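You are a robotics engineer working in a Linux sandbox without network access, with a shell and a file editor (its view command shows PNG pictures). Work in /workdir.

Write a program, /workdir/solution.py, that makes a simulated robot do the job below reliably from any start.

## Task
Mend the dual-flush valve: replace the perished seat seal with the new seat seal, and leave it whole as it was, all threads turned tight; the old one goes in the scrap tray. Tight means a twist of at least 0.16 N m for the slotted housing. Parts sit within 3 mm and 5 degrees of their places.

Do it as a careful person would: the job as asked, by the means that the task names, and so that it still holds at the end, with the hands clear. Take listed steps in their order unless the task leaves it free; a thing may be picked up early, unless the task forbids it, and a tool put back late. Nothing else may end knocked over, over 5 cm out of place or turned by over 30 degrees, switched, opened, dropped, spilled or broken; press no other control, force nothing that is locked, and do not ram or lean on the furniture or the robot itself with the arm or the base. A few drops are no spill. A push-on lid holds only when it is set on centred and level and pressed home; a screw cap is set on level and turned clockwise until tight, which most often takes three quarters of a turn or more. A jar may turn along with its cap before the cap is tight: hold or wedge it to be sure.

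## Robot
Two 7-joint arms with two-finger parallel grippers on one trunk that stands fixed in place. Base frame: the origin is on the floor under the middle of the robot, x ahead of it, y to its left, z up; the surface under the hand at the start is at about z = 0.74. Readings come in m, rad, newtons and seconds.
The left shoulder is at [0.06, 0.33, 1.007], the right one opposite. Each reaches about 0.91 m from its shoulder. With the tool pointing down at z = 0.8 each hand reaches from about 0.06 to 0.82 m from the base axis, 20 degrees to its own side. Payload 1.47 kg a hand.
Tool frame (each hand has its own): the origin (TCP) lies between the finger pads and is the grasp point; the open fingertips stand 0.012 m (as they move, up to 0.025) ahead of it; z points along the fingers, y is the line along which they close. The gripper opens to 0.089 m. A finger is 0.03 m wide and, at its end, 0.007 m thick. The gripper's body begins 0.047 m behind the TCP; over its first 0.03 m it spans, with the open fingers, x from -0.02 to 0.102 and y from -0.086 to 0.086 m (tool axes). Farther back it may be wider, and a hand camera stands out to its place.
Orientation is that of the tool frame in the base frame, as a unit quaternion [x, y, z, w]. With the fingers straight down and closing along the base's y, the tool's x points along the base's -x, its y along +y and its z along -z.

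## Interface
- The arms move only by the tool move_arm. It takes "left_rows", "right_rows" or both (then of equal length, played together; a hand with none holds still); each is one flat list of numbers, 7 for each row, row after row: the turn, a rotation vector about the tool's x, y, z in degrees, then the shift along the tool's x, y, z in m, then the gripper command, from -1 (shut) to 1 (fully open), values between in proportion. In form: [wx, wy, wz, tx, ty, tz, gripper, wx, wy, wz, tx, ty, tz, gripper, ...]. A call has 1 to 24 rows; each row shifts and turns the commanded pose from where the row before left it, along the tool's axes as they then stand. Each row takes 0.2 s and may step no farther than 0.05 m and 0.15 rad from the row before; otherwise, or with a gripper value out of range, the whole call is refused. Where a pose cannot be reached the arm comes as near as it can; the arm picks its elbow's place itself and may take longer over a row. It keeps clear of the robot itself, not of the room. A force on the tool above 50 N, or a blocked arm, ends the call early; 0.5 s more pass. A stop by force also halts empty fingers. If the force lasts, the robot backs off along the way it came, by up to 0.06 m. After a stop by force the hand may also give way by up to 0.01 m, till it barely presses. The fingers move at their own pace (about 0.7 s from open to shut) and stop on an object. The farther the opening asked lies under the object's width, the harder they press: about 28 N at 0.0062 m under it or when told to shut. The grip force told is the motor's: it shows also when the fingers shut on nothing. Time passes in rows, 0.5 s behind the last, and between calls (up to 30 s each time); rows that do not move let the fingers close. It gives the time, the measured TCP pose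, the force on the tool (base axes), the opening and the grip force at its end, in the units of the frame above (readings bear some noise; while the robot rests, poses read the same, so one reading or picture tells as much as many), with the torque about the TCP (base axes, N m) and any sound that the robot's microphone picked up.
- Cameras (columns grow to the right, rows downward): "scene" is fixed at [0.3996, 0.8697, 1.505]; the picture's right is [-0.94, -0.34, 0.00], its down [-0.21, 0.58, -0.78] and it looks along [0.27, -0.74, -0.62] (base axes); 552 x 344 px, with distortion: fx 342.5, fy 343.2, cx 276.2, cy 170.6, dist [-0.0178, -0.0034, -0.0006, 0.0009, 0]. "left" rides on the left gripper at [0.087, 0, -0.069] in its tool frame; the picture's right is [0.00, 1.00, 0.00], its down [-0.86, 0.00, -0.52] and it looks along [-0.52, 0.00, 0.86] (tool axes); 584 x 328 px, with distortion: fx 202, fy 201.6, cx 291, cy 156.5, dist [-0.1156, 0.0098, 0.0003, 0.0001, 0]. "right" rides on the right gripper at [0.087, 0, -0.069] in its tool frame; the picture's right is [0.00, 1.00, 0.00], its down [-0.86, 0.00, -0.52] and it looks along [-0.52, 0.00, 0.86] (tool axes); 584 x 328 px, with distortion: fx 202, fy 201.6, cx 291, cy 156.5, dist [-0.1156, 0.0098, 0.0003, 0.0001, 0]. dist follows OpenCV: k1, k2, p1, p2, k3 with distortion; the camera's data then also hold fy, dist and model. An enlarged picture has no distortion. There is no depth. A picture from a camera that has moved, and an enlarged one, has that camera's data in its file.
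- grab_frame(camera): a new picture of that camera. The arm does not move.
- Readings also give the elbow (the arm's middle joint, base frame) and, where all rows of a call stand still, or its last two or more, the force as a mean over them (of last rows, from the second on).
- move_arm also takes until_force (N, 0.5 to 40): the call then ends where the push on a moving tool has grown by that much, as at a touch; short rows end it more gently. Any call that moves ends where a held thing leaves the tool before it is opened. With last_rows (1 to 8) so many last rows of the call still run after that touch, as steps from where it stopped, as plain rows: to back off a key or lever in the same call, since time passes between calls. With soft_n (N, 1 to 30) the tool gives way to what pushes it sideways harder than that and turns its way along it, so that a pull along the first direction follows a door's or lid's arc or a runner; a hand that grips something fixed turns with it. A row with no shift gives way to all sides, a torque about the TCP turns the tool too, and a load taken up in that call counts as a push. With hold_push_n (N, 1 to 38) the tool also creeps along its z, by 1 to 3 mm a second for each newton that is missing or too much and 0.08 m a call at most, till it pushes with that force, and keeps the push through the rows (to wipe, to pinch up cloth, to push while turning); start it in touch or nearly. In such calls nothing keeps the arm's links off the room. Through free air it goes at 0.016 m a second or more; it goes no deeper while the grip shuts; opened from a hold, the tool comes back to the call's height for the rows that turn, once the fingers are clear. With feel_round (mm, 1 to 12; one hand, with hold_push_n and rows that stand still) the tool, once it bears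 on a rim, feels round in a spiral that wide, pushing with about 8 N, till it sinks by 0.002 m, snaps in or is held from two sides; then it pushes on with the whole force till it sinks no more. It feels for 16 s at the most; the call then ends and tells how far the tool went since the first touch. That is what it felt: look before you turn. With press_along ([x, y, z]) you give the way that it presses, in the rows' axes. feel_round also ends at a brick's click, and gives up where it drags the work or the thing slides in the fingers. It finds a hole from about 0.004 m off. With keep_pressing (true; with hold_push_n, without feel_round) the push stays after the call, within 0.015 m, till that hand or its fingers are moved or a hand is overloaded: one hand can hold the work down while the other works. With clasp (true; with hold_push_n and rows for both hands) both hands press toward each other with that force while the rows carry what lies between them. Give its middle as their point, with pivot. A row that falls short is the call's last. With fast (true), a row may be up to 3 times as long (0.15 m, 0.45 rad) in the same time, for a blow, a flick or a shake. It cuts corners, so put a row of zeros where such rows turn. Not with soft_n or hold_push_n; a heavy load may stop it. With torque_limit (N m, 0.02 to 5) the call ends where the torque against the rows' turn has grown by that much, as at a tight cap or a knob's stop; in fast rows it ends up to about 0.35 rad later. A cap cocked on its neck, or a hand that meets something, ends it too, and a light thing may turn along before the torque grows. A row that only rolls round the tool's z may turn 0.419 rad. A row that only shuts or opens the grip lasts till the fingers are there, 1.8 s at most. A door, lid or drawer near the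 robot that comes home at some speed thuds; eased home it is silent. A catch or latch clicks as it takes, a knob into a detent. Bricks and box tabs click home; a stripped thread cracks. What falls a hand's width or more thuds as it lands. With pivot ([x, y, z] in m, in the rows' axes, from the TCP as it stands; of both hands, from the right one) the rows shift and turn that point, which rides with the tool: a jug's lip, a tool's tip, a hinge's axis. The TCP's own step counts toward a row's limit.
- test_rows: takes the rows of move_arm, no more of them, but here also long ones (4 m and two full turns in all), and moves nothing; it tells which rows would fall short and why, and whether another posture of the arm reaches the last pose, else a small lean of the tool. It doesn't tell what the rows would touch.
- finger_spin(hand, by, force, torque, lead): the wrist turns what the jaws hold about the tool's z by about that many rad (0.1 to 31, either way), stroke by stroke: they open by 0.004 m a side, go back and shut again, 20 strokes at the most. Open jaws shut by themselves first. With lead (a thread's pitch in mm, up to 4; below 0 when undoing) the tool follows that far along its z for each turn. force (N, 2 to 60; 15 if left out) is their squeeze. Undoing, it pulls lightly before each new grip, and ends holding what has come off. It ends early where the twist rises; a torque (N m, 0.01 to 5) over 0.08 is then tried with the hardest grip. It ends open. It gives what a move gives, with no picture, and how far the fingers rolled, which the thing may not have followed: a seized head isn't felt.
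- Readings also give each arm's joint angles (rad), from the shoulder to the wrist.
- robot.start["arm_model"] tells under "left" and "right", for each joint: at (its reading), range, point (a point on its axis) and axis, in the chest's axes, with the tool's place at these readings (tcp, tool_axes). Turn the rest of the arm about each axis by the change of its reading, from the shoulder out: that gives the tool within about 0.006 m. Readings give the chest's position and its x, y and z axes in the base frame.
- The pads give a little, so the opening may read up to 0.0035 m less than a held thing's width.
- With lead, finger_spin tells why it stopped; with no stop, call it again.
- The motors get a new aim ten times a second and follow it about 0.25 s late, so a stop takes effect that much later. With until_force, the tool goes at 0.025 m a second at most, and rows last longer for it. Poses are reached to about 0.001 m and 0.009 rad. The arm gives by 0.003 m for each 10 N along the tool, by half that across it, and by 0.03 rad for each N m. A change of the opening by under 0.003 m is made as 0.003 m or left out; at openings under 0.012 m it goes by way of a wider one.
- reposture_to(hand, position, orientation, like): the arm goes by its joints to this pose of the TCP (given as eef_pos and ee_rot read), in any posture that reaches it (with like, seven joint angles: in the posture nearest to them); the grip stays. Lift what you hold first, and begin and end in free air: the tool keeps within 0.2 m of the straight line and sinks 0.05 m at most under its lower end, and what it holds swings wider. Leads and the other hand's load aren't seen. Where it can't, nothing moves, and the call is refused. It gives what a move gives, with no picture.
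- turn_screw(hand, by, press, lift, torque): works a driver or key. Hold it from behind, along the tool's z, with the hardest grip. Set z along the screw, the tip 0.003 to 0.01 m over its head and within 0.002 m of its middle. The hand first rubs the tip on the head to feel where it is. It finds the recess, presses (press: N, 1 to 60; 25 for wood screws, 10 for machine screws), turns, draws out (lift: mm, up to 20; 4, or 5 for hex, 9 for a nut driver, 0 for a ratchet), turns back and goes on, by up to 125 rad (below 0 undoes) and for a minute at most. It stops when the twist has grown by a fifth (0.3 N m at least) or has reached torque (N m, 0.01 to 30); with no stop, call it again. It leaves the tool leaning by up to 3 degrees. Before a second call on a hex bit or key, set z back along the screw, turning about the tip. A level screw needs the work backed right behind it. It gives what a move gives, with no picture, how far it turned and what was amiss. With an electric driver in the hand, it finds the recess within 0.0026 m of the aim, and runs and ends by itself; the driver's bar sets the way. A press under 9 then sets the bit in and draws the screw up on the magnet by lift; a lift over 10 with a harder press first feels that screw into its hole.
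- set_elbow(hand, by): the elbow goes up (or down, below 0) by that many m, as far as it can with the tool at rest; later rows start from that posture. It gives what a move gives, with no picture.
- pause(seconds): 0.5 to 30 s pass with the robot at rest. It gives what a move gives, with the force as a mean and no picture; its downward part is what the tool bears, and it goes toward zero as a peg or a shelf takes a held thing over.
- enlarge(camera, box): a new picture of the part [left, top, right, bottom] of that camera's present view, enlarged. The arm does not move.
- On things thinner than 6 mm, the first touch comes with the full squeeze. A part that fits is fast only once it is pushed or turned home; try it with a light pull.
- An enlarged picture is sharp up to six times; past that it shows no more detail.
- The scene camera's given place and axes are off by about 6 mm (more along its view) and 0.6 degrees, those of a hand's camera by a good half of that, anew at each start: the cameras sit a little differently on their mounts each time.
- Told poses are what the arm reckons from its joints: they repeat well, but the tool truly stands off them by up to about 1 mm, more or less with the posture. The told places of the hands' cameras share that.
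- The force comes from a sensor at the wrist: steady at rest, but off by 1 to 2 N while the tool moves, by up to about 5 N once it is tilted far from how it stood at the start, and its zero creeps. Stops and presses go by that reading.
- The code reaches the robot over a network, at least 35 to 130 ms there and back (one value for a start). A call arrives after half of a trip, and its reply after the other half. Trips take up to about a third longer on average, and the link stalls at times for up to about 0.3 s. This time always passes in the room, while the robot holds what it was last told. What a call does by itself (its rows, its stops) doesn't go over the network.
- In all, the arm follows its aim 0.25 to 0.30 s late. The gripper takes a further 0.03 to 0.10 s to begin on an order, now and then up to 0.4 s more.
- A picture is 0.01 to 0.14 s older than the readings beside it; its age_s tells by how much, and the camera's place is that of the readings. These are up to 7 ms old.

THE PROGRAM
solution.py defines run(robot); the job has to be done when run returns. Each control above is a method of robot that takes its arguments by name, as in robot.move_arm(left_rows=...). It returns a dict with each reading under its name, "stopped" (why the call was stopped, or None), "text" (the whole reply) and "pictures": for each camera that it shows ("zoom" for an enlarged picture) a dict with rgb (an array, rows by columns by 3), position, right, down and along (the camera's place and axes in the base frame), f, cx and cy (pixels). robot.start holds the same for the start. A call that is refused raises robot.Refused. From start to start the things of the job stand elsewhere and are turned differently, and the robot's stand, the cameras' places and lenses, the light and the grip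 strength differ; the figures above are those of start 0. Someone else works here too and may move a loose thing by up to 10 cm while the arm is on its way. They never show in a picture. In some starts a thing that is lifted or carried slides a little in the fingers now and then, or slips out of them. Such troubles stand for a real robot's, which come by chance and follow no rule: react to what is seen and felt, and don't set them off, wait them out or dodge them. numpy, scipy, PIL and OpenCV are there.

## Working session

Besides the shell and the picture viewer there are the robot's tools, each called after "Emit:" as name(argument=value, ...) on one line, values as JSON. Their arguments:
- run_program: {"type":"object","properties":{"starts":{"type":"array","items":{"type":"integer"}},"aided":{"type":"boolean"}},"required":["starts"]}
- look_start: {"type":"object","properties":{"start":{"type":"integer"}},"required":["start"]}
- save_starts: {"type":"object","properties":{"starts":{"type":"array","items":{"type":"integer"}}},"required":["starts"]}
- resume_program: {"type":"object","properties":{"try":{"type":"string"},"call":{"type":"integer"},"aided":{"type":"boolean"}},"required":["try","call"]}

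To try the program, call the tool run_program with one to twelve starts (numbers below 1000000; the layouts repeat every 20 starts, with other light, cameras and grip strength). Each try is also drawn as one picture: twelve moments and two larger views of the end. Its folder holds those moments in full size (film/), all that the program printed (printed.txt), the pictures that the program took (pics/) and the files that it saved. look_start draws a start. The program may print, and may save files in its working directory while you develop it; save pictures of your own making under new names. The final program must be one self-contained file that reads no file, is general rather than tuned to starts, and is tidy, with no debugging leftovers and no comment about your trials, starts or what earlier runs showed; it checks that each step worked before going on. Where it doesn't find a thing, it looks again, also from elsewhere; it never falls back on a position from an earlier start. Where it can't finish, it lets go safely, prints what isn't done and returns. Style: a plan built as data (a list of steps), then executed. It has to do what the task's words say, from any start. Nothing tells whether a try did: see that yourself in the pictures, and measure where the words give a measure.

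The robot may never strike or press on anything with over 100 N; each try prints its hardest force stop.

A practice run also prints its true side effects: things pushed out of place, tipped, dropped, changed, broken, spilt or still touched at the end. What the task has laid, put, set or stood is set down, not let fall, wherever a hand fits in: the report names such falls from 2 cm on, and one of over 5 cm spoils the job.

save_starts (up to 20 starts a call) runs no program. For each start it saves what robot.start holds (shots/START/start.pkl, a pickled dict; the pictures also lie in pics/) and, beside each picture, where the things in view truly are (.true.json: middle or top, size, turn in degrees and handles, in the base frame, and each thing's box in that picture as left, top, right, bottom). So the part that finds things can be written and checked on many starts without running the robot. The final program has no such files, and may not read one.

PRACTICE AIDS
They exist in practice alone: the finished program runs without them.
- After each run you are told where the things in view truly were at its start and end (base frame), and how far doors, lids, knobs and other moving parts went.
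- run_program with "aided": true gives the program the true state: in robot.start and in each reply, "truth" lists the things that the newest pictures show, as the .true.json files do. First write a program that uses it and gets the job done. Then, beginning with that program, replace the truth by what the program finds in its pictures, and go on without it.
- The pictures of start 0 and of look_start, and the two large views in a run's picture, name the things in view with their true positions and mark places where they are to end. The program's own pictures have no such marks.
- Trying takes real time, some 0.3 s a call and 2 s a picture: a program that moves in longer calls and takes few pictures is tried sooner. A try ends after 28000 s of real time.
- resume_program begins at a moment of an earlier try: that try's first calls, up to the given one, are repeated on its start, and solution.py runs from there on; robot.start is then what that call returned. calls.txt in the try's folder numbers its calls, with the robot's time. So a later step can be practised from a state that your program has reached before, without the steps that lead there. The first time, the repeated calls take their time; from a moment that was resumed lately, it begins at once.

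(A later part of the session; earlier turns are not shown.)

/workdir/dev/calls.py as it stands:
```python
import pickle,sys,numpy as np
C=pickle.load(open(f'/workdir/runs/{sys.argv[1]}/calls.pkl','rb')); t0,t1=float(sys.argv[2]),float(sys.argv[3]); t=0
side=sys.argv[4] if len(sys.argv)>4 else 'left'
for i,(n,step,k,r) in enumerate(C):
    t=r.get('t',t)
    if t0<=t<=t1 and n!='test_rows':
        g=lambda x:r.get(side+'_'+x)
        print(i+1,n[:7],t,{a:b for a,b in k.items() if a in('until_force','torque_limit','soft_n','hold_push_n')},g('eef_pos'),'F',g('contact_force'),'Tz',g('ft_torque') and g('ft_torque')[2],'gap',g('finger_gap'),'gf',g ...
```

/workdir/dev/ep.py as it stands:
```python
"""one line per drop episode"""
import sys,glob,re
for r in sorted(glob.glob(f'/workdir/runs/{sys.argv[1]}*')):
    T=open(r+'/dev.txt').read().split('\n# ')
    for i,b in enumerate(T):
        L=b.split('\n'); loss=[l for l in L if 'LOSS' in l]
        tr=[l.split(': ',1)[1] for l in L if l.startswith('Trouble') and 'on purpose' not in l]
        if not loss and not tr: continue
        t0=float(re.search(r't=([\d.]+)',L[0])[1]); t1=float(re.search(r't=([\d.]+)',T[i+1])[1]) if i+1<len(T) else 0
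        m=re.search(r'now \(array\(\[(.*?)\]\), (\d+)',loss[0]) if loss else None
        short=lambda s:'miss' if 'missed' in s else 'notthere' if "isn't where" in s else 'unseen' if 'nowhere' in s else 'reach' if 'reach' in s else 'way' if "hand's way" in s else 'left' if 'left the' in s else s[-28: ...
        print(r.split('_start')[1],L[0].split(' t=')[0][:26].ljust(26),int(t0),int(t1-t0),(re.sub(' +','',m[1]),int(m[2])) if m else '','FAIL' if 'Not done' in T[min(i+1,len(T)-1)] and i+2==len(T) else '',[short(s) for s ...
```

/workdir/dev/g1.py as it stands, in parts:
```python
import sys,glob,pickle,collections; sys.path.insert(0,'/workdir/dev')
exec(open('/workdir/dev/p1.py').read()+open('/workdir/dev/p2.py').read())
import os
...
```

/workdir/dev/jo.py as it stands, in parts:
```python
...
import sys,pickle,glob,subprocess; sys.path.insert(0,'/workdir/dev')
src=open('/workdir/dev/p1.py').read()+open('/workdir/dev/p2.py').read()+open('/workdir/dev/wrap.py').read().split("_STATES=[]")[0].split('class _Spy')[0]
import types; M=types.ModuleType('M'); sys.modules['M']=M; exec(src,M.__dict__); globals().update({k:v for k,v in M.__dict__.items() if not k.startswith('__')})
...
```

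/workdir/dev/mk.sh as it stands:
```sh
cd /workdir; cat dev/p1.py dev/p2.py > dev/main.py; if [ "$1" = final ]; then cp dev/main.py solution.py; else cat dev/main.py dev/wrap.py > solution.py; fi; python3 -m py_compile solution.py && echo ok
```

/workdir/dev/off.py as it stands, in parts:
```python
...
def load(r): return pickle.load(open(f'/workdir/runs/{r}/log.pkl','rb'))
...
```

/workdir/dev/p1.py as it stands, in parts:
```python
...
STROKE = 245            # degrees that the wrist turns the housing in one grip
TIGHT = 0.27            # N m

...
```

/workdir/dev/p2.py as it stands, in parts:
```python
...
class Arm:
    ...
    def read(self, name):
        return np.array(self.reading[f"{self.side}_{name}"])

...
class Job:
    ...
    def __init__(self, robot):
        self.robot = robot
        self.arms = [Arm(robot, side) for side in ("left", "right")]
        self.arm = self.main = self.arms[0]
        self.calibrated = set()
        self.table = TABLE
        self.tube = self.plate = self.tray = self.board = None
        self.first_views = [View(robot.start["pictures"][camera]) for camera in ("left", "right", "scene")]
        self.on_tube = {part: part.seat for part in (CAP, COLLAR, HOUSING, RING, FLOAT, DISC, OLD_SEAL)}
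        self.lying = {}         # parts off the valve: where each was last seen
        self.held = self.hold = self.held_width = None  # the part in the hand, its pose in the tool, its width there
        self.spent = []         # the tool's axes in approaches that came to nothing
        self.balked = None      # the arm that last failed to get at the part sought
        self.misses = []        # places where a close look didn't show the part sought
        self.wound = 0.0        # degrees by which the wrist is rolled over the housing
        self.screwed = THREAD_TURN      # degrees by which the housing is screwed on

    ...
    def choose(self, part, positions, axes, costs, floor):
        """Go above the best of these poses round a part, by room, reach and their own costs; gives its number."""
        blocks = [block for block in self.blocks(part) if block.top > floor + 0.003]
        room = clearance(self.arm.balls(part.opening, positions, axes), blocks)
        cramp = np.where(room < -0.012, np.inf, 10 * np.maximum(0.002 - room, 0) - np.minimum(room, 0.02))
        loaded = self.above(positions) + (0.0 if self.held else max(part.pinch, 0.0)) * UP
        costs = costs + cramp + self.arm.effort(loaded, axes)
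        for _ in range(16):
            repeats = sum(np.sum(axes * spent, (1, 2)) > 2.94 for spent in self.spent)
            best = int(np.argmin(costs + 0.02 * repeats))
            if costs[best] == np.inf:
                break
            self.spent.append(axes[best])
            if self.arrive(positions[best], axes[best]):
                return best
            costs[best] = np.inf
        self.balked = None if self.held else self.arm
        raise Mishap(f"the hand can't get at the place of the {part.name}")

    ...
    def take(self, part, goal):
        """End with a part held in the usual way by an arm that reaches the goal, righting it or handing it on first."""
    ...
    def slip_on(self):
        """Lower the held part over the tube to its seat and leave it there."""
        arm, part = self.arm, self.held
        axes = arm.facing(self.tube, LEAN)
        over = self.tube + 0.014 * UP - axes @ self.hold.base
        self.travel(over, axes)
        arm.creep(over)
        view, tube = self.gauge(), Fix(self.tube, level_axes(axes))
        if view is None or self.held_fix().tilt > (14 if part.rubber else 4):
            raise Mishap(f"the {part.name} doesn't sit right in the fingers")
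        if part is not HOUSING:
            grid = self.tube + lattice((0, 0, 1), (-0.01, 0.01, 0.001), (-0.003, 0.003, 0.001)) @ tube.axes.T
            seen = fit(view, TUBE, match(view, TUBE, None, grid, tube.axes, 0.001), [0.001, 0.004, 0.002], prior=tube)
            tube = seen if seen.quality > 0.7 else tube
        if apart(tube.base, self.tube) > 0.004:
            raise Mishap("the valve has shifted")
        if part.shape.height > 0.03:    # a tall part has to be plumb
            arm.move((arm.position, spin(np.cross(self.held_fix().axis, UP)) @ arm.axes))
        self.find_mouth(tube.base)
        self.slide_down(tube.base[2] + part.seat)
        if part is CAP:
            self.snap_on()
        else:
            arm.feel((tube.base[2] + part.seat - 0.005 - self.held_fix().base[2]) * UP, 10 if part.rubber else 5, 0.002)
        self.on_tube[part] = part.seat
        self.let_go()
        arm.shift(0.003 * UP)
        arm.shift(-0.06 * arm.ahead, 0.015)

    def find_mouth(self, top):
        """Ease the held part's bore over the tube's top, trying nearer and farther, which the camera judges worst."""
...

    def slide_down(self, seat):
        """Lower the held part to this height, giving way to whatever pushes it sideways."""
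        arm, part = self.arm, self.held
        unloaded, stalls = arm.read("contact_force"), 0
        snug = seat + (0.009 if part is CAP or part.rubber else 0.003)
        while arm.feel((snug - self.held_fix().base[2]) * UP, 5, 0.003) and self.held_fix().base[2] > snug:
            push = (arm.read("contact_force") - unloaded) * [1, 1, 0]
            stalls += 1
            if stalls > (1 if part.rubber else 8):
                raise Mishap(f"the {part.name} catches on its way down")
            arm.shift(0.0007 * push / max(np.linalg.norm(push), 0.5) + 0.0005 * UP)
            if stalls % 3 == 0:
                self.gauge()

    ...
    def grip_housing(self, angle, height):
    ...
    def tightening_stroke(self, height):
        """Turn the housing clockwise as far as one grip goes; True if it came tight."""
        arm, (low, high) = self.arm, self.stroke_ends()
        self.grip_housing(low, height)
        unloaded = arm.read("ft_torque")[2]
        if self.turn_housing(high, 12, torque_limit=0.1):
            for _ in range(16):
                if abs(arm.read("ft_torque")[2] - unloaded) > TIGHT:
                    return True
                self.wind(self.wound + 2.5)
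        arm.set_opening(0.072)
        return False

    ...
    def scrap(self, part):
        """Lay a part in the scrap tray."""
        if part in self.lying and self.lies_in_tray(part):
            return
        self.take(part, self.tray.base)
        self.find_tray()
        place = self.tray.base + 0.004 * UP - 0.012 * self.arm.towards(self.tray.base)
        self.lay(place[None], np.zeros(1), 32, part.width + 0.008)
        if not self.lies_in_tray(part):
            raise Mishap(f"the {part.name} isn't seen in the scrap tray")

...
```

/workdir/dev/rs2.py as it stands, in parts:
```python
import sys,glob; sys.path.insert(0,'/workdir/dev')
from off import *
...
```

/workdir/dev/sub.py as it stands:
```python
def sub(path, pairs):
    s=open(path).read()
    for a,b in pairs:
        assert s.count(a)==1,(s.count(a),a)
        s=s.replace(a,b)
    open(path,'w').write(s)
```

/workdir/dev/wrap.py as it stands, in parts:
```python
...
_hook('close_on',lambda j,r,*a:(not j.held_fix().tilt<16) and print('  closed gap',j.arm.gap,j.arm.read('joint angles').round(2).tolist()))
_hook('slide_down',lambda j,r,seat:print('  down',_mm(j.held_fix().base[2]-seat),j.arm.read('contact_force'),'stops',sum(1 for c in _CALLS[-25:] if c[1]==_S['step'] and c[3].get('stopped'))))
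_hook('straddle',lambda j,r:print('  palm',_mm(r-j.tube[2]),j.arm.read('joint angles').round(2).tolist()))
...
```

```bash
cd /workdir && python3 dev/calls.py 045_start97 392 432 right; echo; python3 dev/calls.py 045_start97 478 500 right; python3 - <<'EOF'
import json,glob,numpy as np
for s in range(20):
    f=glob.glob(f'/workdir/shots/{s}/pics/*true.json')
    T={}
    for g in f:
        d=json.load(open(g)); d=d if isinstance(d,list) else d.get('things',d)
        for t in d: T[t['name']]=t
    if not T: print(s,'none'); continue
    tube=np.array(T['top cap']['centre'][:2]); tray=np.array(T['scrap']['top'][:2]) if 'scrap' in T else tube*np.nan; ns=np.array(T['new seat seal']['centre'][:2]) if 'new seat seal' in T else tube*np.nan
    print(s,tube,*[f"{n}: tube {np.linalg.norm(tube-sh):.3f} tray {np.linalg.norm(tray-sh):.3f} seal {np.linalg.norm(ns-sh):.3f} |" for n,sh in (('L',[0.06,0.33]),('R',[0.06,-0.33]))])
EOF
```

```text
261 move_ar 392.9 {'until_force': 6} [0.6534, -0.0916, 1.028] F [1.1, 0.5, 0.5] Tz -0.02 gap 0.0317 gf 23.4  
262 enlarge 392.9 {} None F None Tz None gap None gf None  
263 move_ar 394.6 {'until_force': 6} [0.6534, -0.0927, 1.0157] F [1.1, 0.5, 0.4] Tz -0.02 gap 0.0317 gf 23.6  
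264 move_ar 395.4 {'until_force': 6} [0.6534, -0.0926, 1.016] F [1.1, 0.6, 0.4] Tz -0.03 gap 0.0317 gf 24.0  
265 move_ar 397.8 {'until_force': 5} [0.6545, -0.0917, 1.0085] F [3.7, 1.2, 0.7] Tz -0.03 gap 0.0317 gf 23.2  
266 move_ar 400.5 {'until_force': 5} [0.6552, -0.0919, 0.9824] F [3.3, 1.4, -0.5] Tz -0.05 gap 0.0317 gf 23.6 stopped in row 11 (right hand): the force on the tool changed by as mu 
267 move_ar 401.3 {} [0.6551, -0.0918, 0.9829] F [4.2, 1.5, -0.3] Tz -0.04 gap 0.0317 gf 23.8  
268 move_ar 402.7 {'until_force': 5} [0.6546, -0.0915, 0.9785] F [4.5, 1.4, -0.5] Tz -0.02 gap 0.0317 gf 24.2 stopped in row 4 (right hand): the force on the tool changed by as muc 
269 move_ar 403.5 {} [0.6546, -0.0915, 0.9786] F [4.4, 1.5, -0.2] Tz -0.03 gap 0.0317 gf 23.0  
270 move_ar 405.0 {'until_force': 5} [0.6548, -0.0918, 0.9725] F [1.8, 0.8, 0.0] Tz -0.06 gap 0.0317 gf 23.4 stopped in row 5 (right hand): the force on the tool changed by as muc 
271 move_ar 405.8 {} [0.6548, -0.0918, 0.9727] F [3.7, 0.9, 0.1] Tz -0.05 gap 0.0317 gf 24.0  
272 enlarge 405.8 {} None F None Tz None gap None gf None  
273 move_ar 407.5 {'until_force': 5} [0.6547, -0.0918, 0.9632] F [5.0, 1.2, -0.9] Tz -0.04 gap 0.0317 gf 23.8 stopped in row 6 (right hand): the force on the tool changed by as muc 
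274 move_ar 408.3 {} [0.6547, -0.0918, 0.9635] F [5.2, 1.3, -1.3] Tz -0.04 gap 0.0317 gf 23.2  
275 move_ar 409.9 {'until_force': 5} [0.6548, -0.0917, 0.9552] F [2.0, 0.4, 0.0] Tz -0.04 gap 0.0317 gf 23.8 stopped in row 5 (right hand): the force on the tool changed by as muc 
276 move_ar 410.7 {} [0.6547, -0.0918, 0.9561] F [4.3, 1.1, -0.7] Tz -0.06 gap 0.0317 gf 23.7  
277 move_ar 412.4 {'until_force': 5} [0.6545, -0.0919, 0.949] F [4.6, 1.2, 0.3] Tz -0.04 gap 0.0317 gf 23.0 stopped in row 6 (right hand): the force on the tool changed by as muc 
278 move_ar 413.2 {} [0.6546, -0.092, 0.949] F [5.0, 0.9, 0.1] Tz -0.02 gap 0.0317 gf 23.7  
279 enlarge 413.2 {} None F None Tz None gap None gf None  
280 move_ar 415.3 {'until_force': 5} [0.6548, -0.092, 0.9375] F [2.9, 0.6, -0.3] Tz 0.0 gap 0.0317 gf 23.1 stopped in row 6 (right hand): the force on the tool changed by as muc 
281 move_ar 416.1 {} [0.6548, -0.0921, 0.9384] F [4.9, 2.0, -0.6] Tz -0.01 gap 0.0317 gf 24.1  
282 move_ar 418.5 {'until_force': 5} [0.6549, -0.0919, 0.919] F [5.2, 1.6, -1.3] Tz -0.03 gap 0.0317 gf 24.1 stopped in row 9 (right hand): the force on the tool changed by as muc 
283 move_ar 419.3 {} [0.6549, -0.092, 0.9192] F [5.5, 2.3, -1.1] Tz -0.02 gap 0.0317 gf 24.0  
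284 move_ar 423.5 {'until_force': 5} [0.655, -0.0922, 0.8732] F [3.8, 1.5, -0.8] Tz -0.03 gap 0.0317 gf 23.0 stopped in row 18 (right hand): the force on the tool changed by as mu 
285 grab_fr 423.5 {} None F None Tz None gap None gf None  
286 pause 426.1 {} [0.6549, -0.0922, 0.8734] F [4.8, 2.1, -0.1] Tz -0.04 gap 0.0317 gf 23.4  
287 grab_fr 426.1 {} None F None Tz None gap None gf None  
288 pause 428.2 {} [0.6549, -0.0922, 0.8735] F [4.8, 1.9, 0.0] Tz -0.03 gap 0.0317 gf 23.5  
289 move_ar 429.8 {'until_force': 15} [0.6547, -0.0922, 0.893] F [5.0, 1.7, -0.9] Tz -0.04 gap 0.0317 gf 23.2  
291 move_ar 431.4 {} [0.654, -0.0927, 1.0533] F [1.1, 0.7, 0.3] Tz -0.04 gap 0.0317 gf 23.7  
292 enlarge 431.4 {} None F None Tz None gap None gf None  

323 move_ar 478.4 {'until_force': 6} [0.6536, -0.0914, 1.0274] F [1.2, 0.5, 0.5] Tz -0.02 gap 0.0317 gf 24.0  
324 enlarge 478.4 {} None F None Tz None gap None gf None  
325 move_ar 479.9 {'until_force': 6} [0.654, -0.0925, 1.019] F [1.2, 0.5, 0.4] Tz -0.02 gap 0.0317 gf 23.6  
326 move_ar 480.8 {'until_force': 6} [0.6539, -0.0915, 1.0178] F [1.2, 0.3, 0.4] Tz -0.01 gap 0.0317 gf 23.5  
327 move_ar 483.1 {'until_force': 5} [0.6551, -0.0914, 1.0101] F [4.1, 0.8, 1.2] Tz 0.01 gap 0.0317 gf 23.5  
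328 move_ar 488.6 {'until_force': 5} [0.6556, -0.0919, 0.94] F [5.6, 1.0, 2.3] Tz -0.03 gap 0.0317 gf 22.9  
329 move_ar 493.9 {'until_force': 5} [0.6557, -0.0919, 0.8695] F [6.9, 1.6, 3.1] Tz -0.01 gap 0.0317 gf 23.6  
330 move_ar 495.6 {'until_force': 5} [0.6555, -0.0918, 0.8658] F [4.5, 1.3, 1.1] Tz -0.03 gap 0.0317 gf 24.0 stopped in row 5 (right hand): the force on the tool changed by as muc 
331 move_ar 496.9 {} [0.6526, -0.0918, 0.8655] F [1.0, 0.4, 0.5] Tz -0.03 gap 0.0637 gf 0.0  
332 move_ar 497.6 {} [0.6528, -0.0917, 0.869] F [0.9, 0.3, 0.4] Tz -0.02 gap 0.0637 gf 0.0  
333 move_ar 499.1 {} [0.5928, -0.0978, 0.869] F [1.4, 0.6, 0.7] Tz -0.03 gap 0.0637 gf 0.1  
334 enlarge 499.1 {} None F None Tz None gap None gf None  
0 [0.61 0.16] L: tube 0.576 tray 0.700 seal 0.577 | R: tube 0.737 tray 0.598 seal 0.966 |
1 [ 0.66 -0.19] L: tube 0.794 tray 1.039 seal 0.658 | R: tube 0.616 tray 0.633 seal 0.769 |
2 [ 0.61 -0.04] L: tube 0.663 tray 0.900 seal 0.546 | R: tube 0.622 tray 0.589 seal 0.788 |
3 [ 0.61 -0.04] L: tube 0.663 tray 0.879 seal 0.551 | R: tube 0.622 tray 0.599 seal 0.817 |
4 [ 0.66 -0.19] L: tube 0.794 tray 0.970 seal 0.660 | R: tube 0.616 tray 0.626 seal 0.747 |
5 [0.61 0.16] L: tube 0.576 tray 0.690 seal 0.571 | R: tube 0.737 tray 0.577 seal 0.944 |
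6 [ 0.61 -0.34] L: tube 0.867 tray 1.058 seal 0.694 | R: tube 0.550 tray 0.590 seal 0.666 |
7 [0.61 0.06] L: tube 0.613 tray 0.821 seal 0.584 | R: tube 0.674 tray 0.605 seal 0.912 |
8 [ 0.66 -0.09] L: tube 0.732 tray 0.894 seal 0.613 | R: tube 0.646 tray 0.587 seal 0.798 |
9 [ 0.61 -0.04] L: tube 0.663 tray 0.816 seal 0.578 | R: tube 0.622 tray 0.561 seal 0.824 |
10 [ 0.66 -0.19] L: tube 0.794 tray 1.001 seal 0.626 | R: tube 0.616 tray 0.626 seal 0.745 |
11 [0.61 0.06] L: tube 0.613 tray 0.772 seal 0.565 | R: tube 0.674 tray 0.584 seal 0.854 |
12 [0.61 0.26] L: tube 0.554 tray 0.695 seal 0.613 | R: tube 0.807 tray 0.698 seal 1.064 |
13 [0.71 0.16] L: tube 0.672 tray 0.806 seal 0.673 | R: tube 0.814 tray 0.666 seal 1.022 |
14 [ 0.61 -0.04] L: tube 0.663 tray 0.851 seal 0.540 | R: tube 0.622 tray 0.595 seal 0.811 |
15 [ 0.66 -0.09] L: tube 0.732 tray 0.950 seal 0.627 | R: tube 0.646 tray 0.628 seal 0.778 |
16 [ 0.61 -0.09] L: tube 0.692 tray 0.872 seal 0.564 | R: tube 0.600 tray 0.545 seal 0.781 |
17 [ 0.66 -0.09] L: tube 0.732 tray 0.901 seal 0.648 | R: tube 0.646 tray 0.587 seal 0.831 |
18 [0.61 0.01] L: tube 0.636 tray 0.779 seal 0.586 | R: tube 0.647 tray 0.542 seal 0.866 |
19 [ 0.66 -0.19] L: tube 0.794 tray 1.025 seal 0.641 | R: tube 0.616 tray 0.610 seal 0.736 |
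```

```bash
cd /workdir && python3 - <<'EOF'
import sys; sys.path.insert(0,'/workdir/dev')
from sub import sub
sub('/workdir/dev/p2.py',[
('''        self.find_mouth(tube.base)
        self.slide_down(tube.base[2] + part.seat)
''','''        unloaded = arm.read("contact_force")
        self.find_mouth(tube.base)
        self.slide_down(tube.base[2] + part.seat, unloaded)
'''),
('''    def slide_down(self, seat):''','''    def slide_down(self, seat, unloaded):'''),
('''        arm, part = self.arm, self.held
        unloaded, stalls = arm.read("contact_force"), 0
''','''        arm, part, stalls = self.arm, self.held, 0
'''),
('(1 if part.rubber else 8)','(1 if part.rubber else 10)'),
('''        self.balked = None if self.held else self.arm
''','''        self.balked = self.arm
'''),
('''        self.take(part, self.tray.base)
''','''        self.take(part, self.tray.base + [0.03, 0, 0])      # the hand stands steeper there, which costs reach
'''),
('the arm that last failed to get at the part sought','the arm that last failed to get at a place'),
])
sub('/workdir/dev/wrap.py',[("lambda j,r,seat:print('  down'","lambda j,r,seat,*a:print('  down'")])
EOF
sh dev/mk.sh; awk '/# press on the top/,0' runs/045_start93/dev.txt | cut -c1-200; grep -h "^  down" runs/04[235]*/dev.txt | awk '{print $NF}' | sort -n | uniq -c
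```

```text
ok
# press on the top cap t=691.2 call=438
  spot top cap t=695.2 q=1.00 tilt=0.0 err=[-0.8, -0.9, 0.9] T=0 yaw=-95.0
  exam top cap t=695.2 q=0.93 tilt=0.0 err=[0.6, -0.6, 0.5] T=0 yaw=-95.0
  choose left pick at [-0.19 -0.  ] d 0.5 lean 42 swing 16 room 75.7 cost 0.0 spent 1
  near top cap t=705.2 q=0.96 tilt=0.0 err=[-1.0, -0.7, 0.4] T=0 yaw=-95.0
  hand top cap t=712.3 q=0.82 tilt=0.3 err=[-1.4, -0.4, 0.9] T=0 yaw=-95.0
     slide [0.1, -0.0, -0.5] gap 0.0307 gf 27.7
  hand top cap t=719.5 q=0.86 tilt=4.3 err=[-0.4, -0.2, 0.3] T=4 yaw=-101.0
     slide [-0.5, -0.0, -0.9] gap 0.0304 gf 28.1
Trouble while trying to press on the top cap: the top cap doesn't sit right in the fingers
  LOSS top cap t 722.3 hand at [-0.001  0.001  0.252] now (array([-0.001,  0.001,  0.263]), 4) True
  hand top cap t=725.4 q=0.83 tilt=4.2 err=[-0.7, 0.0, 0.7] T=4 yaw=-101.0
     slide [-0.6, -0.0, -0.9] gap 0.0304 gf 27.6
  choose left lay at [-0.18  0.  ] d 0.5 lean 38 swing 16 room 73.5 cost 0.018 spent 1
  mouth g=0.79 q=0.88 shift [-0.4, 0.2, -0.0] err [-0.1, -0.0, 0.9]
  spot top cap t=748.7 q=1.00 tilt=0.0 err=[-1.4, 1.0, 0.9] T=0 yaw=-106.0
  exam top cap t=748.7 q=0.92 tilt=0.0 err=[-1.1, 0.1, 0.4] T=0 yaw=-106.0
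  choose left pick at [-0.19  0.  ] d 0.49 lean 42 swing 16 room 76.3 cost 0.0 spent 1
  near top cap t=759.0 q=0.96 tilt=0.0 err=[-1.2, 0.1, 0.4] T=0 yaw=-106.0
  hand top cap t=766.2 q=0.84 tilt=0.5 err=[-0.4, -0.6, 0.5] T=0 yaw=-106.0
     slide [-0.2, -0.0, 0.2] gap 0.0304 gf 28.0
  hand top cap t=773.4 q=0.85 tilt=1.1 err=[-0.2, -0.1, -0.3] T=0 yaw=-101.0
     slide [0.0, -0.0, -0.1] gap 0.0304 gf 27.6
  tubeseen g=0.97 q=0.95 shift [-0.2, 0.1, -1.1] err [0.1, -0.1, -0.1]
  entry stops 0 left True
  down 10.1 [ 0.2  0.  -1.1] stops 0
   ! t=783.2 ['heard: snap']
  seat top cap t=786.5 q=1.00 tilt=0.7 err=[0.6, 0.0, 0.3] T=0 yaw=-100.0
     level -0.6
# take the hands clear t=786.5 call=507
The valve is mended.
    160 0
      7 1
     13 2
      1 3
      1 4
```

```bash
cd /workdir && ls runs/044_start96 runs/039_start7; python3 dev/ep.py 044_start96; grep -rl "dropped, not set" runs/*/*.txt 2>/dev/null | head; awk '/# fit the ballast/,/# screw the/' runs/044_start96/dev.txt | cut -c1-170 | grep -v 'spot\|exam'; echo; grep -h "LOSS" runs/03[047]*/dev.txt runs/04[0235]*/dev.txt | cut -c1-150
```

```text
runs/039_start7:
calls.pkl
calls.txt
dev.txt
film
film.png
log.pkl
pics
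printed.txt
solution.py
states.pkl

runs/044_start96:
calls.pkl
calls.txt
dev.txt
film
film.png
log.pkl
pics
printed.txt
solution.py
states.pkl
96 take off the stop collar   50 67 ('-0.33,0.341,0.009', 0)  []
96 take off the housing       172 130 ('-0.379,0.316,0.029', 90)  []
96 take off the ballast ring  302 64 ('-0.061,0.047,0.024', 0)  []
96 take off the lift disc     404 71 ('-0.134,0.272,0.008', 0)  []
96 fit the ballast ring       683 82 ('-0.139,0.102,0.006', 0)  []
96 fit the housing            765 351 ('-0.078,0.07,0.047', 90)  ['notthere', 'way', 'way', 'way', 'reach']
96 fit the stop collar        1174 92 ('-0.052,0.1,0.009', 180)  ['miss']
# fit the ballast ring t=683.1 call=458
  choose right pick at [-0.27  0.2 ] d 0.52 lean 42 swing 16 room 41.8 cost 0.0 spent 1
  near ballast r t=698.0 q=0.86 tilt=0.0 err=[-1.3, 0.0, 0.9] T=0 yaw=1.0
  hand ballast r t=705.2 q=0.94 tilt=0.7 err=[-0.8, 0.7, 1.1] T=0 yaw=1.0
     slide [1.8, 0.1, 0.4] gap 0.0356 gf 28.1
   ! t=711.2 ['heard: thud']
  DROP mode 1
Trouble while trying to fit the ballast ring: dropped on purpose
  LOSS ballast ring t 713.9 hand at [-0.059  0.044  0.277] now (array([-0.139,  0.102,  0.006]), 0) True
  mouth g=0.96 q=0.73 shift [0.5, 0.3, 0.0] err [0.7, 1.0, 0.3]
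  choose right pick at [-0.14  0.11] d 0.53 lean 42 swing 91 room 16.9 cost 0.0 spent 1
  near ballast r t=731.3 q=0.85 tilt=0.0 err=[0.5, -0.0, 0.3] T=0 yaw=2.0
  hand ballast r t=739.6 q=0.84 tilt=3.3 err=[2.4, 0.1, 0.1] T=0 yaw=2.0
     slide [1.5, -0.2, -0.4] gap 0.0356 gf 27.6
  hand ballast r t=745.4 q=0.79 tilt=1.7 err=[2.8, 0.1, -1.1] T=1 yaw=63.0
     slide [1.5, -0.3, -1.2] gap 0.0351 gf 27.0
  tubeseen g=1.00 q=0.98 shift [-0.1, -0.1, -0.2] err [0.1, 0.6, 0.1]
  entry stops 0 right True
  down 5.6 [3.7 0.3 1.1] stops 2
  seat ballast r t=765.8 q=0.89 tilt=1.4 err=[1.2, 0.8, -1.5] T=0 yaw=63.0
     level -1.8
# fit the housing t=765.8 call=520
  choose right pick at [-0.32  0.3 ] d 0.59 lean 42 swing 16 room 116.9 cost 0.0 spent 1
  near slotted h t=779.1 q=0.93 tilt=0.0 err=[-0.7, 0.8, 0.7] T=0 yaw=0.0
  hand slotted h t=787.6 q=0.92 tilt=0.2 err=[-0.5, 0.9, 0.8] T=0 yaw=-2.0
     slide [-0.5, -0.0, -12.3] gap 0.0575 gf 28.0
   ! t=792.5 ['heard: thud']
  DROP mode 1
Trouble while trying to fit the housing: dropped on purpose
  LOSS slotted housing t 795.1 hand at [-0.059  0.055  0.265] now (array([-0.078,  0.07 ,  0.047]), 90) True
  mouth g=0.94 q=0.76 shift [0.5, 0.1, 0.0] err [0.8, 0.8, 0.3]
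  choose right pick at [-0.11  0.1 ] d 0.55 lean 42 swing 78 room 26.1 cost 0.122 spent 1
  near slotted h t=816.8 NONE true=([0.532, -0.019, 0.787], 90) seen=True
Trouble while trying to fit the housing: the slotted housing isn't where it seemed to be
  mouth g=0.95 q=0.74 shift [0.3, -0.0, 0.0] err [0.5, 0.7, 0.3]
  choose right pick at [-0.11  0.09] d 0.55 lean 22 swing 77 room 27.9 cost 0.122 spent 2
  near slotted h t=841.4 q=0.92 tilt=90.0 err=[0.1, -0.3, -0.3] T=90 yaw=50.0 ax=-40
  closed gap 0.0583 [0.64, 0.5, 0.14, 1.91, -0.65, 0.81, -1.21]
  choose right lay at [-0.12 -0.42] d 0.47 lean 22 swing 95 room 30.5 cost 0.048 spent 1
  choose right pick at [-0.16 -0.5 ] d 0.47 lean -48 swing 85 room 181.0 cost 0.05 spent 1
  near slotted h t=891.9 q=0.96 tilt=90.0 err=[0.8, -0.1, 0.4] T=90 yaw=-26.0 ax=-118
Trouble while trying to fit the housing: something is in the hand's way
  mouth g=0.95 q=0.73 shift [0.3, -0.0, 0.0] err [0.6, 0.8, 0.3]
  choose right pick at [-0.16 -0.5 ] d 0.47 lean -48 swing 70 room 171.7 cost 0.058 spent 2
  near slotted h t=924.6 q=0.95 tilt=90.0 err=[0.6, -0.4, 0.4] T=90 yaw=-26.0 ax=-118
Trouble while trying to fit the housing: something is in the hand's way
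  mouth g=0.95 q=0.74 shift [0.4, -0.1, 0.0] err [0.6, 0.7, 0.3]
   ! t=947.5 ['test_rows', 'right hand would fall short: row 1, 2 (row 1: joint 7 at its end (1 is at the shoulder); short by 0.091 m and 0.576 rad; another posture of th
   ! t=953.7 ['reposture_to', '']
  choose right pick at [-0.16 -0.5 ] d 0.47 lean 22 swing -95 room 175.5 cost 0.05 spent 3
  near slotted h t=960.4 q=0.85 tilt=90.0 err=[0.3, -0.1, 0.3] T=90 yaw=-26.0 ax=-118
Trouble while trying to fit the housing: something is in the hand's way
  mouth g=0.92 q=0.79 shift [-0.1, -0.2, 0.0] err [0.2, 0.6, 0.3]
   ! t=981.2 ['reposture_to', '']
  choose right pick at [-0.16 -0.5 ] d 0.47 lean -48 swing 100 room 170.3 cost 0.058 spent 4
  near slotted h t=998.5 q=0.96 tilt=90.0 err=[0.8, 0.2, 0.5] T=90 yaw=-26.0 ax=-118
  closed gap 0.0583 [1.04, -1.16, -1.94, 2.22, -0.38, 0.68, -1.55]
  choose right lay at [-0.25  0.31] d 0.63 lean 42 swing 16 room 91.6 cost 0.04 spent 1
  choose right pick at [-0.24  0.32] d 0.64 lean 42 swing 16 room 90.6 cost 0.0 spent 1
  near slotted h t=1045.3 q=0.81 tilt=0.0 err=[0.0, 0.3, 1.0] T=0 yaw=53.0
   ! t=1048.1 ['right hand out of reach, approached as far as the arm can: row 10 (row 10: joint 1 at its end (1 is at the shoulder); short by 0.004 m and 0.0 rad)']
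Trouble while trying to fit the housing: a pose was out of reach
  mouth g=0.91 q=0.74 shift [0.7, -0.4, 0.0] err [1.0, 0.4, 0.3]
   ! t=1059.0 ['test_rows', 'right hand would fall short: row 1, 2 (row 1: joint 1 at its end (1 is at the shoulder); short by 0.032 m and 0.209 rad; another posture of t
   ! t=1066.5 ['reposture_to', '']
  choose right pick at [-0.24  0.32] d 0.64 lean 42 swing 36 room 93.4 cost 0.0 spent 2
  near slotted h t=1072.5 q=0.93 tilt=0.0 err=[-0.7, 0.5, 0.9] T=0 yaw=53.0
  hand slotted h t=1081.1 q=0.90 tilt=0.0 err=[0.0, -0.1, 0.6] T=0 yaw=53.0
     slide [0.5, -0.2, 0.2] gap 0.0581 gf 27.9
  hand slotted h t=1087.7 q=0.60 tilt=0.6 err=[-0.4, 0.4, 15.2] T=1 yaw=32.0
     slide [1.1, 0.1, -8.9] gap 0.0575 gf 27.5
  entry stops 0 right True
  hand slotted h t=1111.0 q=0.93 tilt=0.2 err=[-0.2, 0.5, 0.6] T=0 yaw=32.0
     slide [0.5, -0.2, -23.1] gap 0.0575 gf 27.9
  down 4.1 [ 1.1 -1.8 -0.2] stops 3
# screw the housing tight t=1117.4 call=756

  LOSS ballast ring t 505.2 hand at [-0.001  0.001  0.238] now (array([-0.007,  0.003,  0.245]), 1) True
  LOSS ballast ring t 189.6 hand at [-0.139  0.159  0.115] now (array([-0.14 ,  0.16 ,  0.006]), 0) True
  LOSS ballast ring t 607.9 hand at [-0.14   0.159  0.154] now (array([-0.138,  0.164,  0.006]), 0) True
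  LOSS ballast ring t 661.6 hand at [-0.005 -0.003  0.238] now (array([-0.012, -0.   ,  0.245]), 0) True
  LOSS ballast ring t 732.8 hand at [-0.001  0.002  0.237] now (array([-0.008,  0.004,  0.245]), 0) True
  LOSS ballast ring t 801.5 hand at [ 0.002 -0.001  0.237] now (array([-0.005,  0.002,  0.245]), 0) True
  LOSS ballast ring t 871.1 hand at [ 0.    -0.001  0.237] now (array([-0.007,  0.001,  0.245]), 0) True
  LOSS ballast ring t 944.8 hand at [ 0.005 -0.001  0.175] now (array([-0.002,  0.001,  0.183]), 1) True
  LOSS ballast ring t 1013.7 hand at [-0.004  0.002  0.237] now (array([-0.011,  0.005,  0.245]), 0) True
  LOSS perished seat seal t 287.7 hand at [ 0.001 -0.     0.341] now (array([ 0.001, -0.001,  0.344]), 1) True
  LOSS new seat seal t 384.4 hand at [0.003 0.081 0.282] now (array([-0.018,  0.144,  0.003]), 0) True
  LOSS new seat seal t 324.2 hand at [0.    0.017 0.282] now (array([-0.001,  0.084,  0.02 ]), 47) True
  LOSS ballast ring t 180.6 hand at [0.    0.    0.159] now (array([-0.   ,  0.001,  0.151]), 0) True
  LOSS top cap t 776.1 hand at [-0.004  0.001  0.239] now (array([-0.003,  0.001,  0.249]), 1) True
  LOSS perished seat seal t 308.0 hand at [-0.094 -0.241  0.292] now (array([ 0.242, -0.365,  0.004]), 0) True
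  LOSS stop collar t 705.1 hand at [-0.003  0.     0.238] now (array([-0.003,  0.001,  0.247]), 1) True
  LOSS slotted housing t 598.2 hand at [-0.004  0.002  0.125] now (array([-0.004,  0.001,  0.185]), 1) True
  LOSS ballast ring t 178.2 hand at [-0.001 -0.     0.191] now (array([0.   , 0.   , 0.151]), 0) False
  LOSS ballast ring t 205.3 hand at [-0.159  0.14   0.147] now (array([-0.161,  0.144,  0.006]), 0) True
  LOSS half-flush float t 277.7 hand at [-0.201 -0.28   0.08 ] now (array([-0.214, -0.281,  0.02 ]), 0) True
  LOSS perished seat seal t 379.7 hand at [-0.158 -0.206  0.279] now (array([-0.157, -0.206,  0.282]), 16) True
  LOSS ballast ring t 506.1 hand at [-0.118  0.06   0.277] now (array([-0.039,  0.13 ,  0.006]), 0) True
  LOSS ballast ring t 198.6 hand at [-0.22   0.261  0.087] now (array([-0.223,  0.259,  0.005]), 0) True
  LOSS ballast ring t 541.9 hand at [ 0.009 -0.     0.23 ] now (array([-0.001,  0.001,  0.231]), 9) True
  LOSS new seat seal t 350.1 hand at [0.032 0.312 0.066] now (array([0.031, 0.302, 0.02 ]), 26) True
  LOSS half-flush float t 454.8 hand at [0.001 0.001 0.25 ] now (array([ 0.  , -0.  ,  0.27]), 4) True
  LOSS perished seat seal t 293.8 hand at [-0.158 -0.204  0.283] now (array([-0.155, -0.204,  0.285]), 16) True
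  LOSS perished seat seal t 359.1 hand at [-0.159 -0.201  0.276] now (array([-0.156, -0.2  ,  0.276]), 17) True
  LOSS top cap t 722.3 hand at [-0.001  0.001  0.252] now (array([-0.001,  0.001,  0.263]), 4) True
  LOSS lift disc t 260.8 hand at [0.001 0.    0.259] now None False
  LOSS lift disc t 426.1 hand at [ 0.002 -0.001  0.098] now (array([0.   , 0.001, 0.107]), 1) True
  LOSS lift disc t 276.0 hand at [-0.119  0.419  0.105] now (array([-0.119,  0.425,  0.007]), 0) True
```

```bash
cd /workdir && python3 - <<'EOF'
import pickle,glob,numpy as np
from scipy.spatial.transform import Rotation as R
for r in ['045_start12','045_start16','044_start96','044_start98','044_start102']:
    L=pickle.load(open(f'runs/{r}/log.pkl','rb'))
    y=[(e['step'][:14],e['truth']['slotted housing']['yaw'],e['truth']['slotted housing']['centre'][2]) for e in L if 'slotted housing' in e['truth'] and e['step'] in('fit the housing','fit the stop collar')]
    a=[x for x in y if x[0].startswith('fit the hous')]; b=[x for x in y if x[0].startswith('fit the stop')]
    print(r,'put on',a[-1:] ,'after',b[:1])
for r,side in [('045_start12','left'),('045_start16','right')]:
    C=pickle.load(open(f'runs/{r}/calls.pkl','rb'))
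    for st in('unscrew the housing','screw the housing tight'):
        print(r,st)
        for n,step,k,rep in C:
            if step==st and n=='move_arm' and rep[side+'_gripper_force']>5:
                A=R.from_quat(rep[side+'_ee_rot']).as_matrix()
                print('   t',rep['t'],'yaw',round(np.degrees(np.arctan2(A[1,0],A[0,0])),1),'z',rep[side+'_eef_pos'][2],'Tz',rep[side+'_ft_torque'][2],'F',rep[side+'_contact_force'],(rep['stopped'] or '')[:60],rep.get('heard',''))
EOF
```

```text
045_start12 put on [('fit the housin', -76.0, 1.052)] after [('fit the stop c', -73.0, 0.865)]
045_start16 put on [('fit the housin', -74.0, 1.053)] after [('fit the stop c', -66.0, 0.865)]
044_start96 put on [('fit the housin', 32.0, 0.87)] after [('fit the stop c', 4.0, 0.865)]
044_start98 put on [('fit the housin', -132.0, 1.054)] after [('fit the stop c', -128.0, 0.865)]
044_start102 put on [('fit the housin', -75.0, 1.053)] after [('fit the stop c', -70.0, 0.865)]
045_start12 unscrew the housing
   t 92.0 yaw -171.4 z 0.9347 Tz 0.0 F [0.1, -0.3, -0.3]  
   t 93.9 yaw -146.5 z 0.9348 Tz -0.06 F [0.0, 0.1, 0.0]  
   t 96.9 yaw 74.2 z 0.9361 Tz -0.04 F [-0.5, 0.0, 2.7]  
   t 104.4 yaw -171.6 z 0.9348 Tz 0.0 F [0.2, -0.1, -0.1]  
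   t 106.3 yaw -146.9 z 0.935 Tz -0.02 F [0.3, -0.3, 0.0]  
   t 109.3 yaw 73.6 z 0.9364 Tz -0.01 F [0.4, -0.3, 2.7]  
   t 116.6 yaw -171.7 z 0.9341 Tz 0.0 F [0.0, -0.2, 0.1]  
   t 118.6 yaw -147.2 z 0.9343 Tz 0.0 F [0.4, -2.7, -0.6]  
   t 121.4 yaw 72.8 z 0.9357 Tz 0.0 F [-0.3, -0.4, 0.2]  
045_start12 screw the housing tight
   t 559.4 yaw 74.0 z 0.9366 Tz 0.0 F [-0.3, -0.1, -0.2]  
   t 564.2 yaw -171.5 z 0.935 Tz 0.02 F [-3.4, -2.9, 0.9]  
   t 572.2 yaw 73.9 z 0.9372 Tz 0.02 F [-3.3, 0.4, 0.6]  
   t 577.8 yaw -171.4 z 0.9357 Tz -0.02 F [-0.7, 0.9, 2.1]  
   t 585.1 yaw 73.4 z 0.9367 Tz 0.01 F [-0.4, -0.1, 0.0]  
   t 590.0 yaw -138.4 z 0.9353 Tz -0.15 F [0.4, 1.0, 0.5] stopped in row 20 (left hand): the torque grew by the amount 
   t 590.8 yaw -140.1 z 0.9353 Tz 0.15 F [-0.2, 0.3, 0.1]  
   t 591.5 yaw -142.7 z 0.9353 Tz 0.2 F [-0.2, -0.2, -0.4]  
   t 592.3 yaw -145.1 z 0.9353 Tz 0.24 F [-0.3, -0.2, -0.2]  
   t 593.1 yaw -147.5 z 0.9353 Tz 0.26 F [-0.1, -0.1, 0.3]  
   t 593.8 yaw -149.9 z 0.9353 Tz 0.25 F [-0.4, 0.0, 0.2]  
   t 594.6 yaw -152.6 z 0.9352 Tz 0.29 F [-0.2, -0.1, -0.1]  
045_start16 unscrew the housing
   t 97.4 yaw -57.6 z 0.9353 Tz -0.01 F [-0.6, -0.5, 2.9]  
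   t 99.4 yaw -32.4 z 0.9355 Tz -0.06 F [0.3, -0.5, 3.3]  
   t 102.5 yaw -172.0 z 0.9372 Tz -0.04 F [-2.1, -2.3, 3.8]  
   t 110.8 yaw -58.0 z 0.9348 Tz 0.01 F [-3.3, -1.6, 0.8]  
   t 112.8 yaw -32.5 z 0.935 Tz -0.02 F [-0.5, -0.5, 0.9]  
   t 115.6 yaw -172.4 z 0.9364 Tz -0.02 F [-5.9, -0.1, 3.6]  
   t 124.2 yaw -57.8 z 0.9354 Tz 0.01 F [-3.3, -1.6, 0.5]  
   t 126.2 yaw -32.7 z 0.9356 Tz -0.03 F [-0.7, -0.3, 2.6]  
   t 129.0 yaw -173.7 z 0.937 Tz -0.03 F [-1.4, -0.7, 3.3]  
045_start16 screw the housing tight
   t 586.6 yaw -172.4 z 0.9369 Tz -0.01 F [1.1, 2.2, 0.1]  
   t 591.8 yaw -57.6 z 0.9352 Tz 0.05 F [-2.5, 1.0, 2.0]  
   t 599.3 yaw -171.9 z 0.9369 Tz 0.01 F [0.3, 2.1, 0.4]  
   t 605.3 yaw -57.2 z 0.9354 Tz 0.05 F [-3.3, 1.6, 2.5]  
   t 613.4 yaw -171.9 z 0.9367 Tz -0.01 F [0.9, 2.2, 0.3]  
   t 619.1 yaw -24.4 z 0.9355 Tz -0.14 F [-0.4, 0.2, 0.6] stopped in row 20 (right hand): the torque grew by the amoun 
   t 619.9 yaw -26.0 z 0.9355 Tz 0.17 F [0.6, -0.3, 0.5]  
   t 620.7 yaw -28.2 z 0.9354 Tz 0.21 F [1.0, -0.2, 0.6]  
   t 621.6 yaw -30.7 z 0.9354 Tz 0.25 F [1.0, -0.2, 0.5]  
   t 622.4 yaw -33.4 z 0.9354 Tz 0.27 F [1.1, -0.7, 0.6]  
```

```bash
cd /workdir && python3 - <<'EOF'
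import pickle,glob,numpy as np
rows=[]
for f in sorted(glob.glob('runs/04[2345]*/calls.pkl')+glob.glob('runs/03[47]*/calls.pkl')):
    C=pickle.load(open(f,'rb')); S=[(k,rep) for n,step,k,rep in C if step=='screw the housing tight' and n=='move_arm']
    if not S: continue
    side='left' if max(r['left_gripper_force'] for k,r in S)>5 else 'right'
    idx=[i for i,(k,r) in enumerate(S) if 'torque_limit' in k and r['stopped']]
    seq=[r[side+'_ft_torque'][2] for k,r in S[idx[-1]:] if r[side+'_gripper_force']>5]
    L=pickle.load(open(f.replace('calls','log'),'rb')); y=[e['truth']['repair stand']['yaw'] for e in L if 'repair stand' in e['truth']]
    rows.append((len(seq),f.split('/')[1],len(idx),seq,y[0],y[-1],max(r[side+'_gripper_force'] for k,r in S)))
rows.sort(reverse=True)
for r in rows[:8]+rows[-3:]: print(r)
print(len(rows),'stand yaw changes',sorted(abs(r[4]-r[5]) for r in rows)[-5:],'min grip',min(r[6] for r in rows))
EOF
```

```text
(9, '043_start79', 1, [-0.16, 0.19, 0.21, 0.21, 0.25, 0.29, 0.27, 0.27, 0.72], -90.0, -90.0, 28.5)
(8, '045_start15', 1, [-0.1, 0.13, 0.16, 0.18, 0.22, 0.24, 0.26, 0.27], -90.0, -90.0, 28.2)
(8, '044_start96', 1, [-0.16, 0.2, 0.2, 0.25, 0.28, 0.29, 0.29, 0.36], -90.0, -90.0, 28.2)
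(8, '043_start81', 1, [-0.12, 0.14, 0.17, 0.19, 0.22, 0.25, 0.26, 0.3], -90.0, -90.0, 28.2)
(8, '042_start84', 1, [-0.14, 0.21, 0.22, 0.23, 0.29, 0.29, 0.3, 0.7], -90.0, -90.0, 24.4)
(8, '037_start72', 1, [-0.14, 0.13, 0.13, 0.18, 0.2, 0.2, 0.24, 0.27], -90.0, -90.0, 27.3)
(7, '045_start97', 1, [-0.08, 0.15, 0.18, 0.21, 0.23, 0.23, 0.29], -90.0, -90.0, 24.4)
(7, '045_start12', 1, [-0.15, 0.15, 0.2, 0.24, 0.26, 0.25, 0.29], -90.0, -90.0, 26.2)
(5, '034_start56', 1, [-0.14, 0.17, 0.18, 0.22, 0.25], -90.0, -90.0, 28.2)
(5, '034_start54', 1, [-0.17, 0.19, 0.22, 0.24, 0.28], -90.0, -90.0, 28.0)
(4, '037_start69', 1, [-0.17, 0.23, 0.24, 0.29], -90.0, -90.0, 28.3)
54 stand yaw changes [0.0, 0.0, 0.0, 0.0, 5.0] min grip 21.1
```

```bash
cd /workdir && python3 - <<'EOF'
import pickle,glob,numpy as np
from scipy.spatial.transform import Rotation as R
rows=[];O=[];G=[];A=[];cur=[]
for f in sorted(glob.glob('runs/04[2345]*/calls.pkl')+glob.glob('runs/03[47]*/calls.pkl')):
    C=pickle.load(open(f,'rb')); S=[(k,rep) for n,step,k,rep in C if step=='screw the housing tight' and n=='move_arm']
    if not S: continue
    side='left' if max(r['left_gripper_force'] for k,r in S)>5 else 'right'
    i=[i for i,(k,r) in enumerate(S) if 'torque_limit' in k and r['stopped']][-1]
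    T=lambda j:S[j][1][side+'_ft_torque'][2]
    n=len([1 for k,r in S[i:] if r[side+'_gripper_force']>5])
    O.append(T(i-2)); G.append(T(i-1)); A.append(T(i+n))
    cur.append([T(i+j)-T(i+n) for j in range(1,n)])
    if any('crack' in r.get('heard','') for k,r in S): print('CRACK',f)
print('open before',np.mean(O).round(3),np.std(O).round(3),'gripped',np.mean(G).round(3),np.std(G).round(3),max(G),'open after',np.mean(A).round(3),np.std(A).round(3))
for j in range(8):
    v=[c[j] for c in cur if len(c)>j]; print(j+1,len(v),np.round(np.percentile(v,[0,25,50,75,100]),2))
print(sorted(round(c[-1],2) for c in cur))
EOF
```

```text
open before 0.002 0.011 gripped -0.004 0.017 0.03 open after 0.001 0.01
1 54 [0.13 0.16 0.18 0.19 0.22]
2 54 [0.14 0.19 0.2  0.21 0.24]
3 54 [0.17 0.21 0.23 0.24 0.27]
4 53 [0.2  0.25 0.26 0.27 0.29]
5 38 [0.15 0.26 0.29 0.29 0.3 ]
6 17 [0.25 0.28 0.29 0.3  0.3 ]
7 6 [0.27 0.27 0.29 0.34 0.7 ]
8 1 [0.72 0.72 0.72 0.72 0.72]
[0.25, 0.25, 0.26, 0.26, 0.26, 0.26, 0.26, 0.26, 0.26, 0.27, 0.27, 0.27, 0.27, 0.27, 0.28, 0.28, 0.28, 0.28, 0.28, 0.28, 0.28, 0.29, 0.29, 0.29, 0.29, 0.29, 0.29, 0.29, 0.29, 0.29, 0.29, 0.29, 0.29, 0.29, 0.29, 0.29, 0.29, 0.29, 0.29, 0.3, 0.3, 0.3, 0.3, 0.3, 0.3, 0.3, 0.3, 0.3, 0.3, 0.3, 0.3, 0.36, 0.7, 0.72]
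```

```bash
cd /workdir && python3 - <<'EOF'
import sys; sys.path.insert(0,'/workdir/dev')
from sub import sub
sub('/workdir/dev/p2.py',[
('''        self.grip_housing(low, height)
        unloaded = arm.read("ft_torque")[2]
''','''        unloaded = arm.read("ft_torque")[2]
        self.grip_housing(low, height)
''')])
sub('/workdir/dev/p1.py',[('TIGHT = 0.27 ','TIGHT = 0.25 ')])
EOF
sh dev/mk.sh; grep -n "^TIGHT" dev/p1.py
```

```text
ok
445:TIGHT = 0.25            # N m
```

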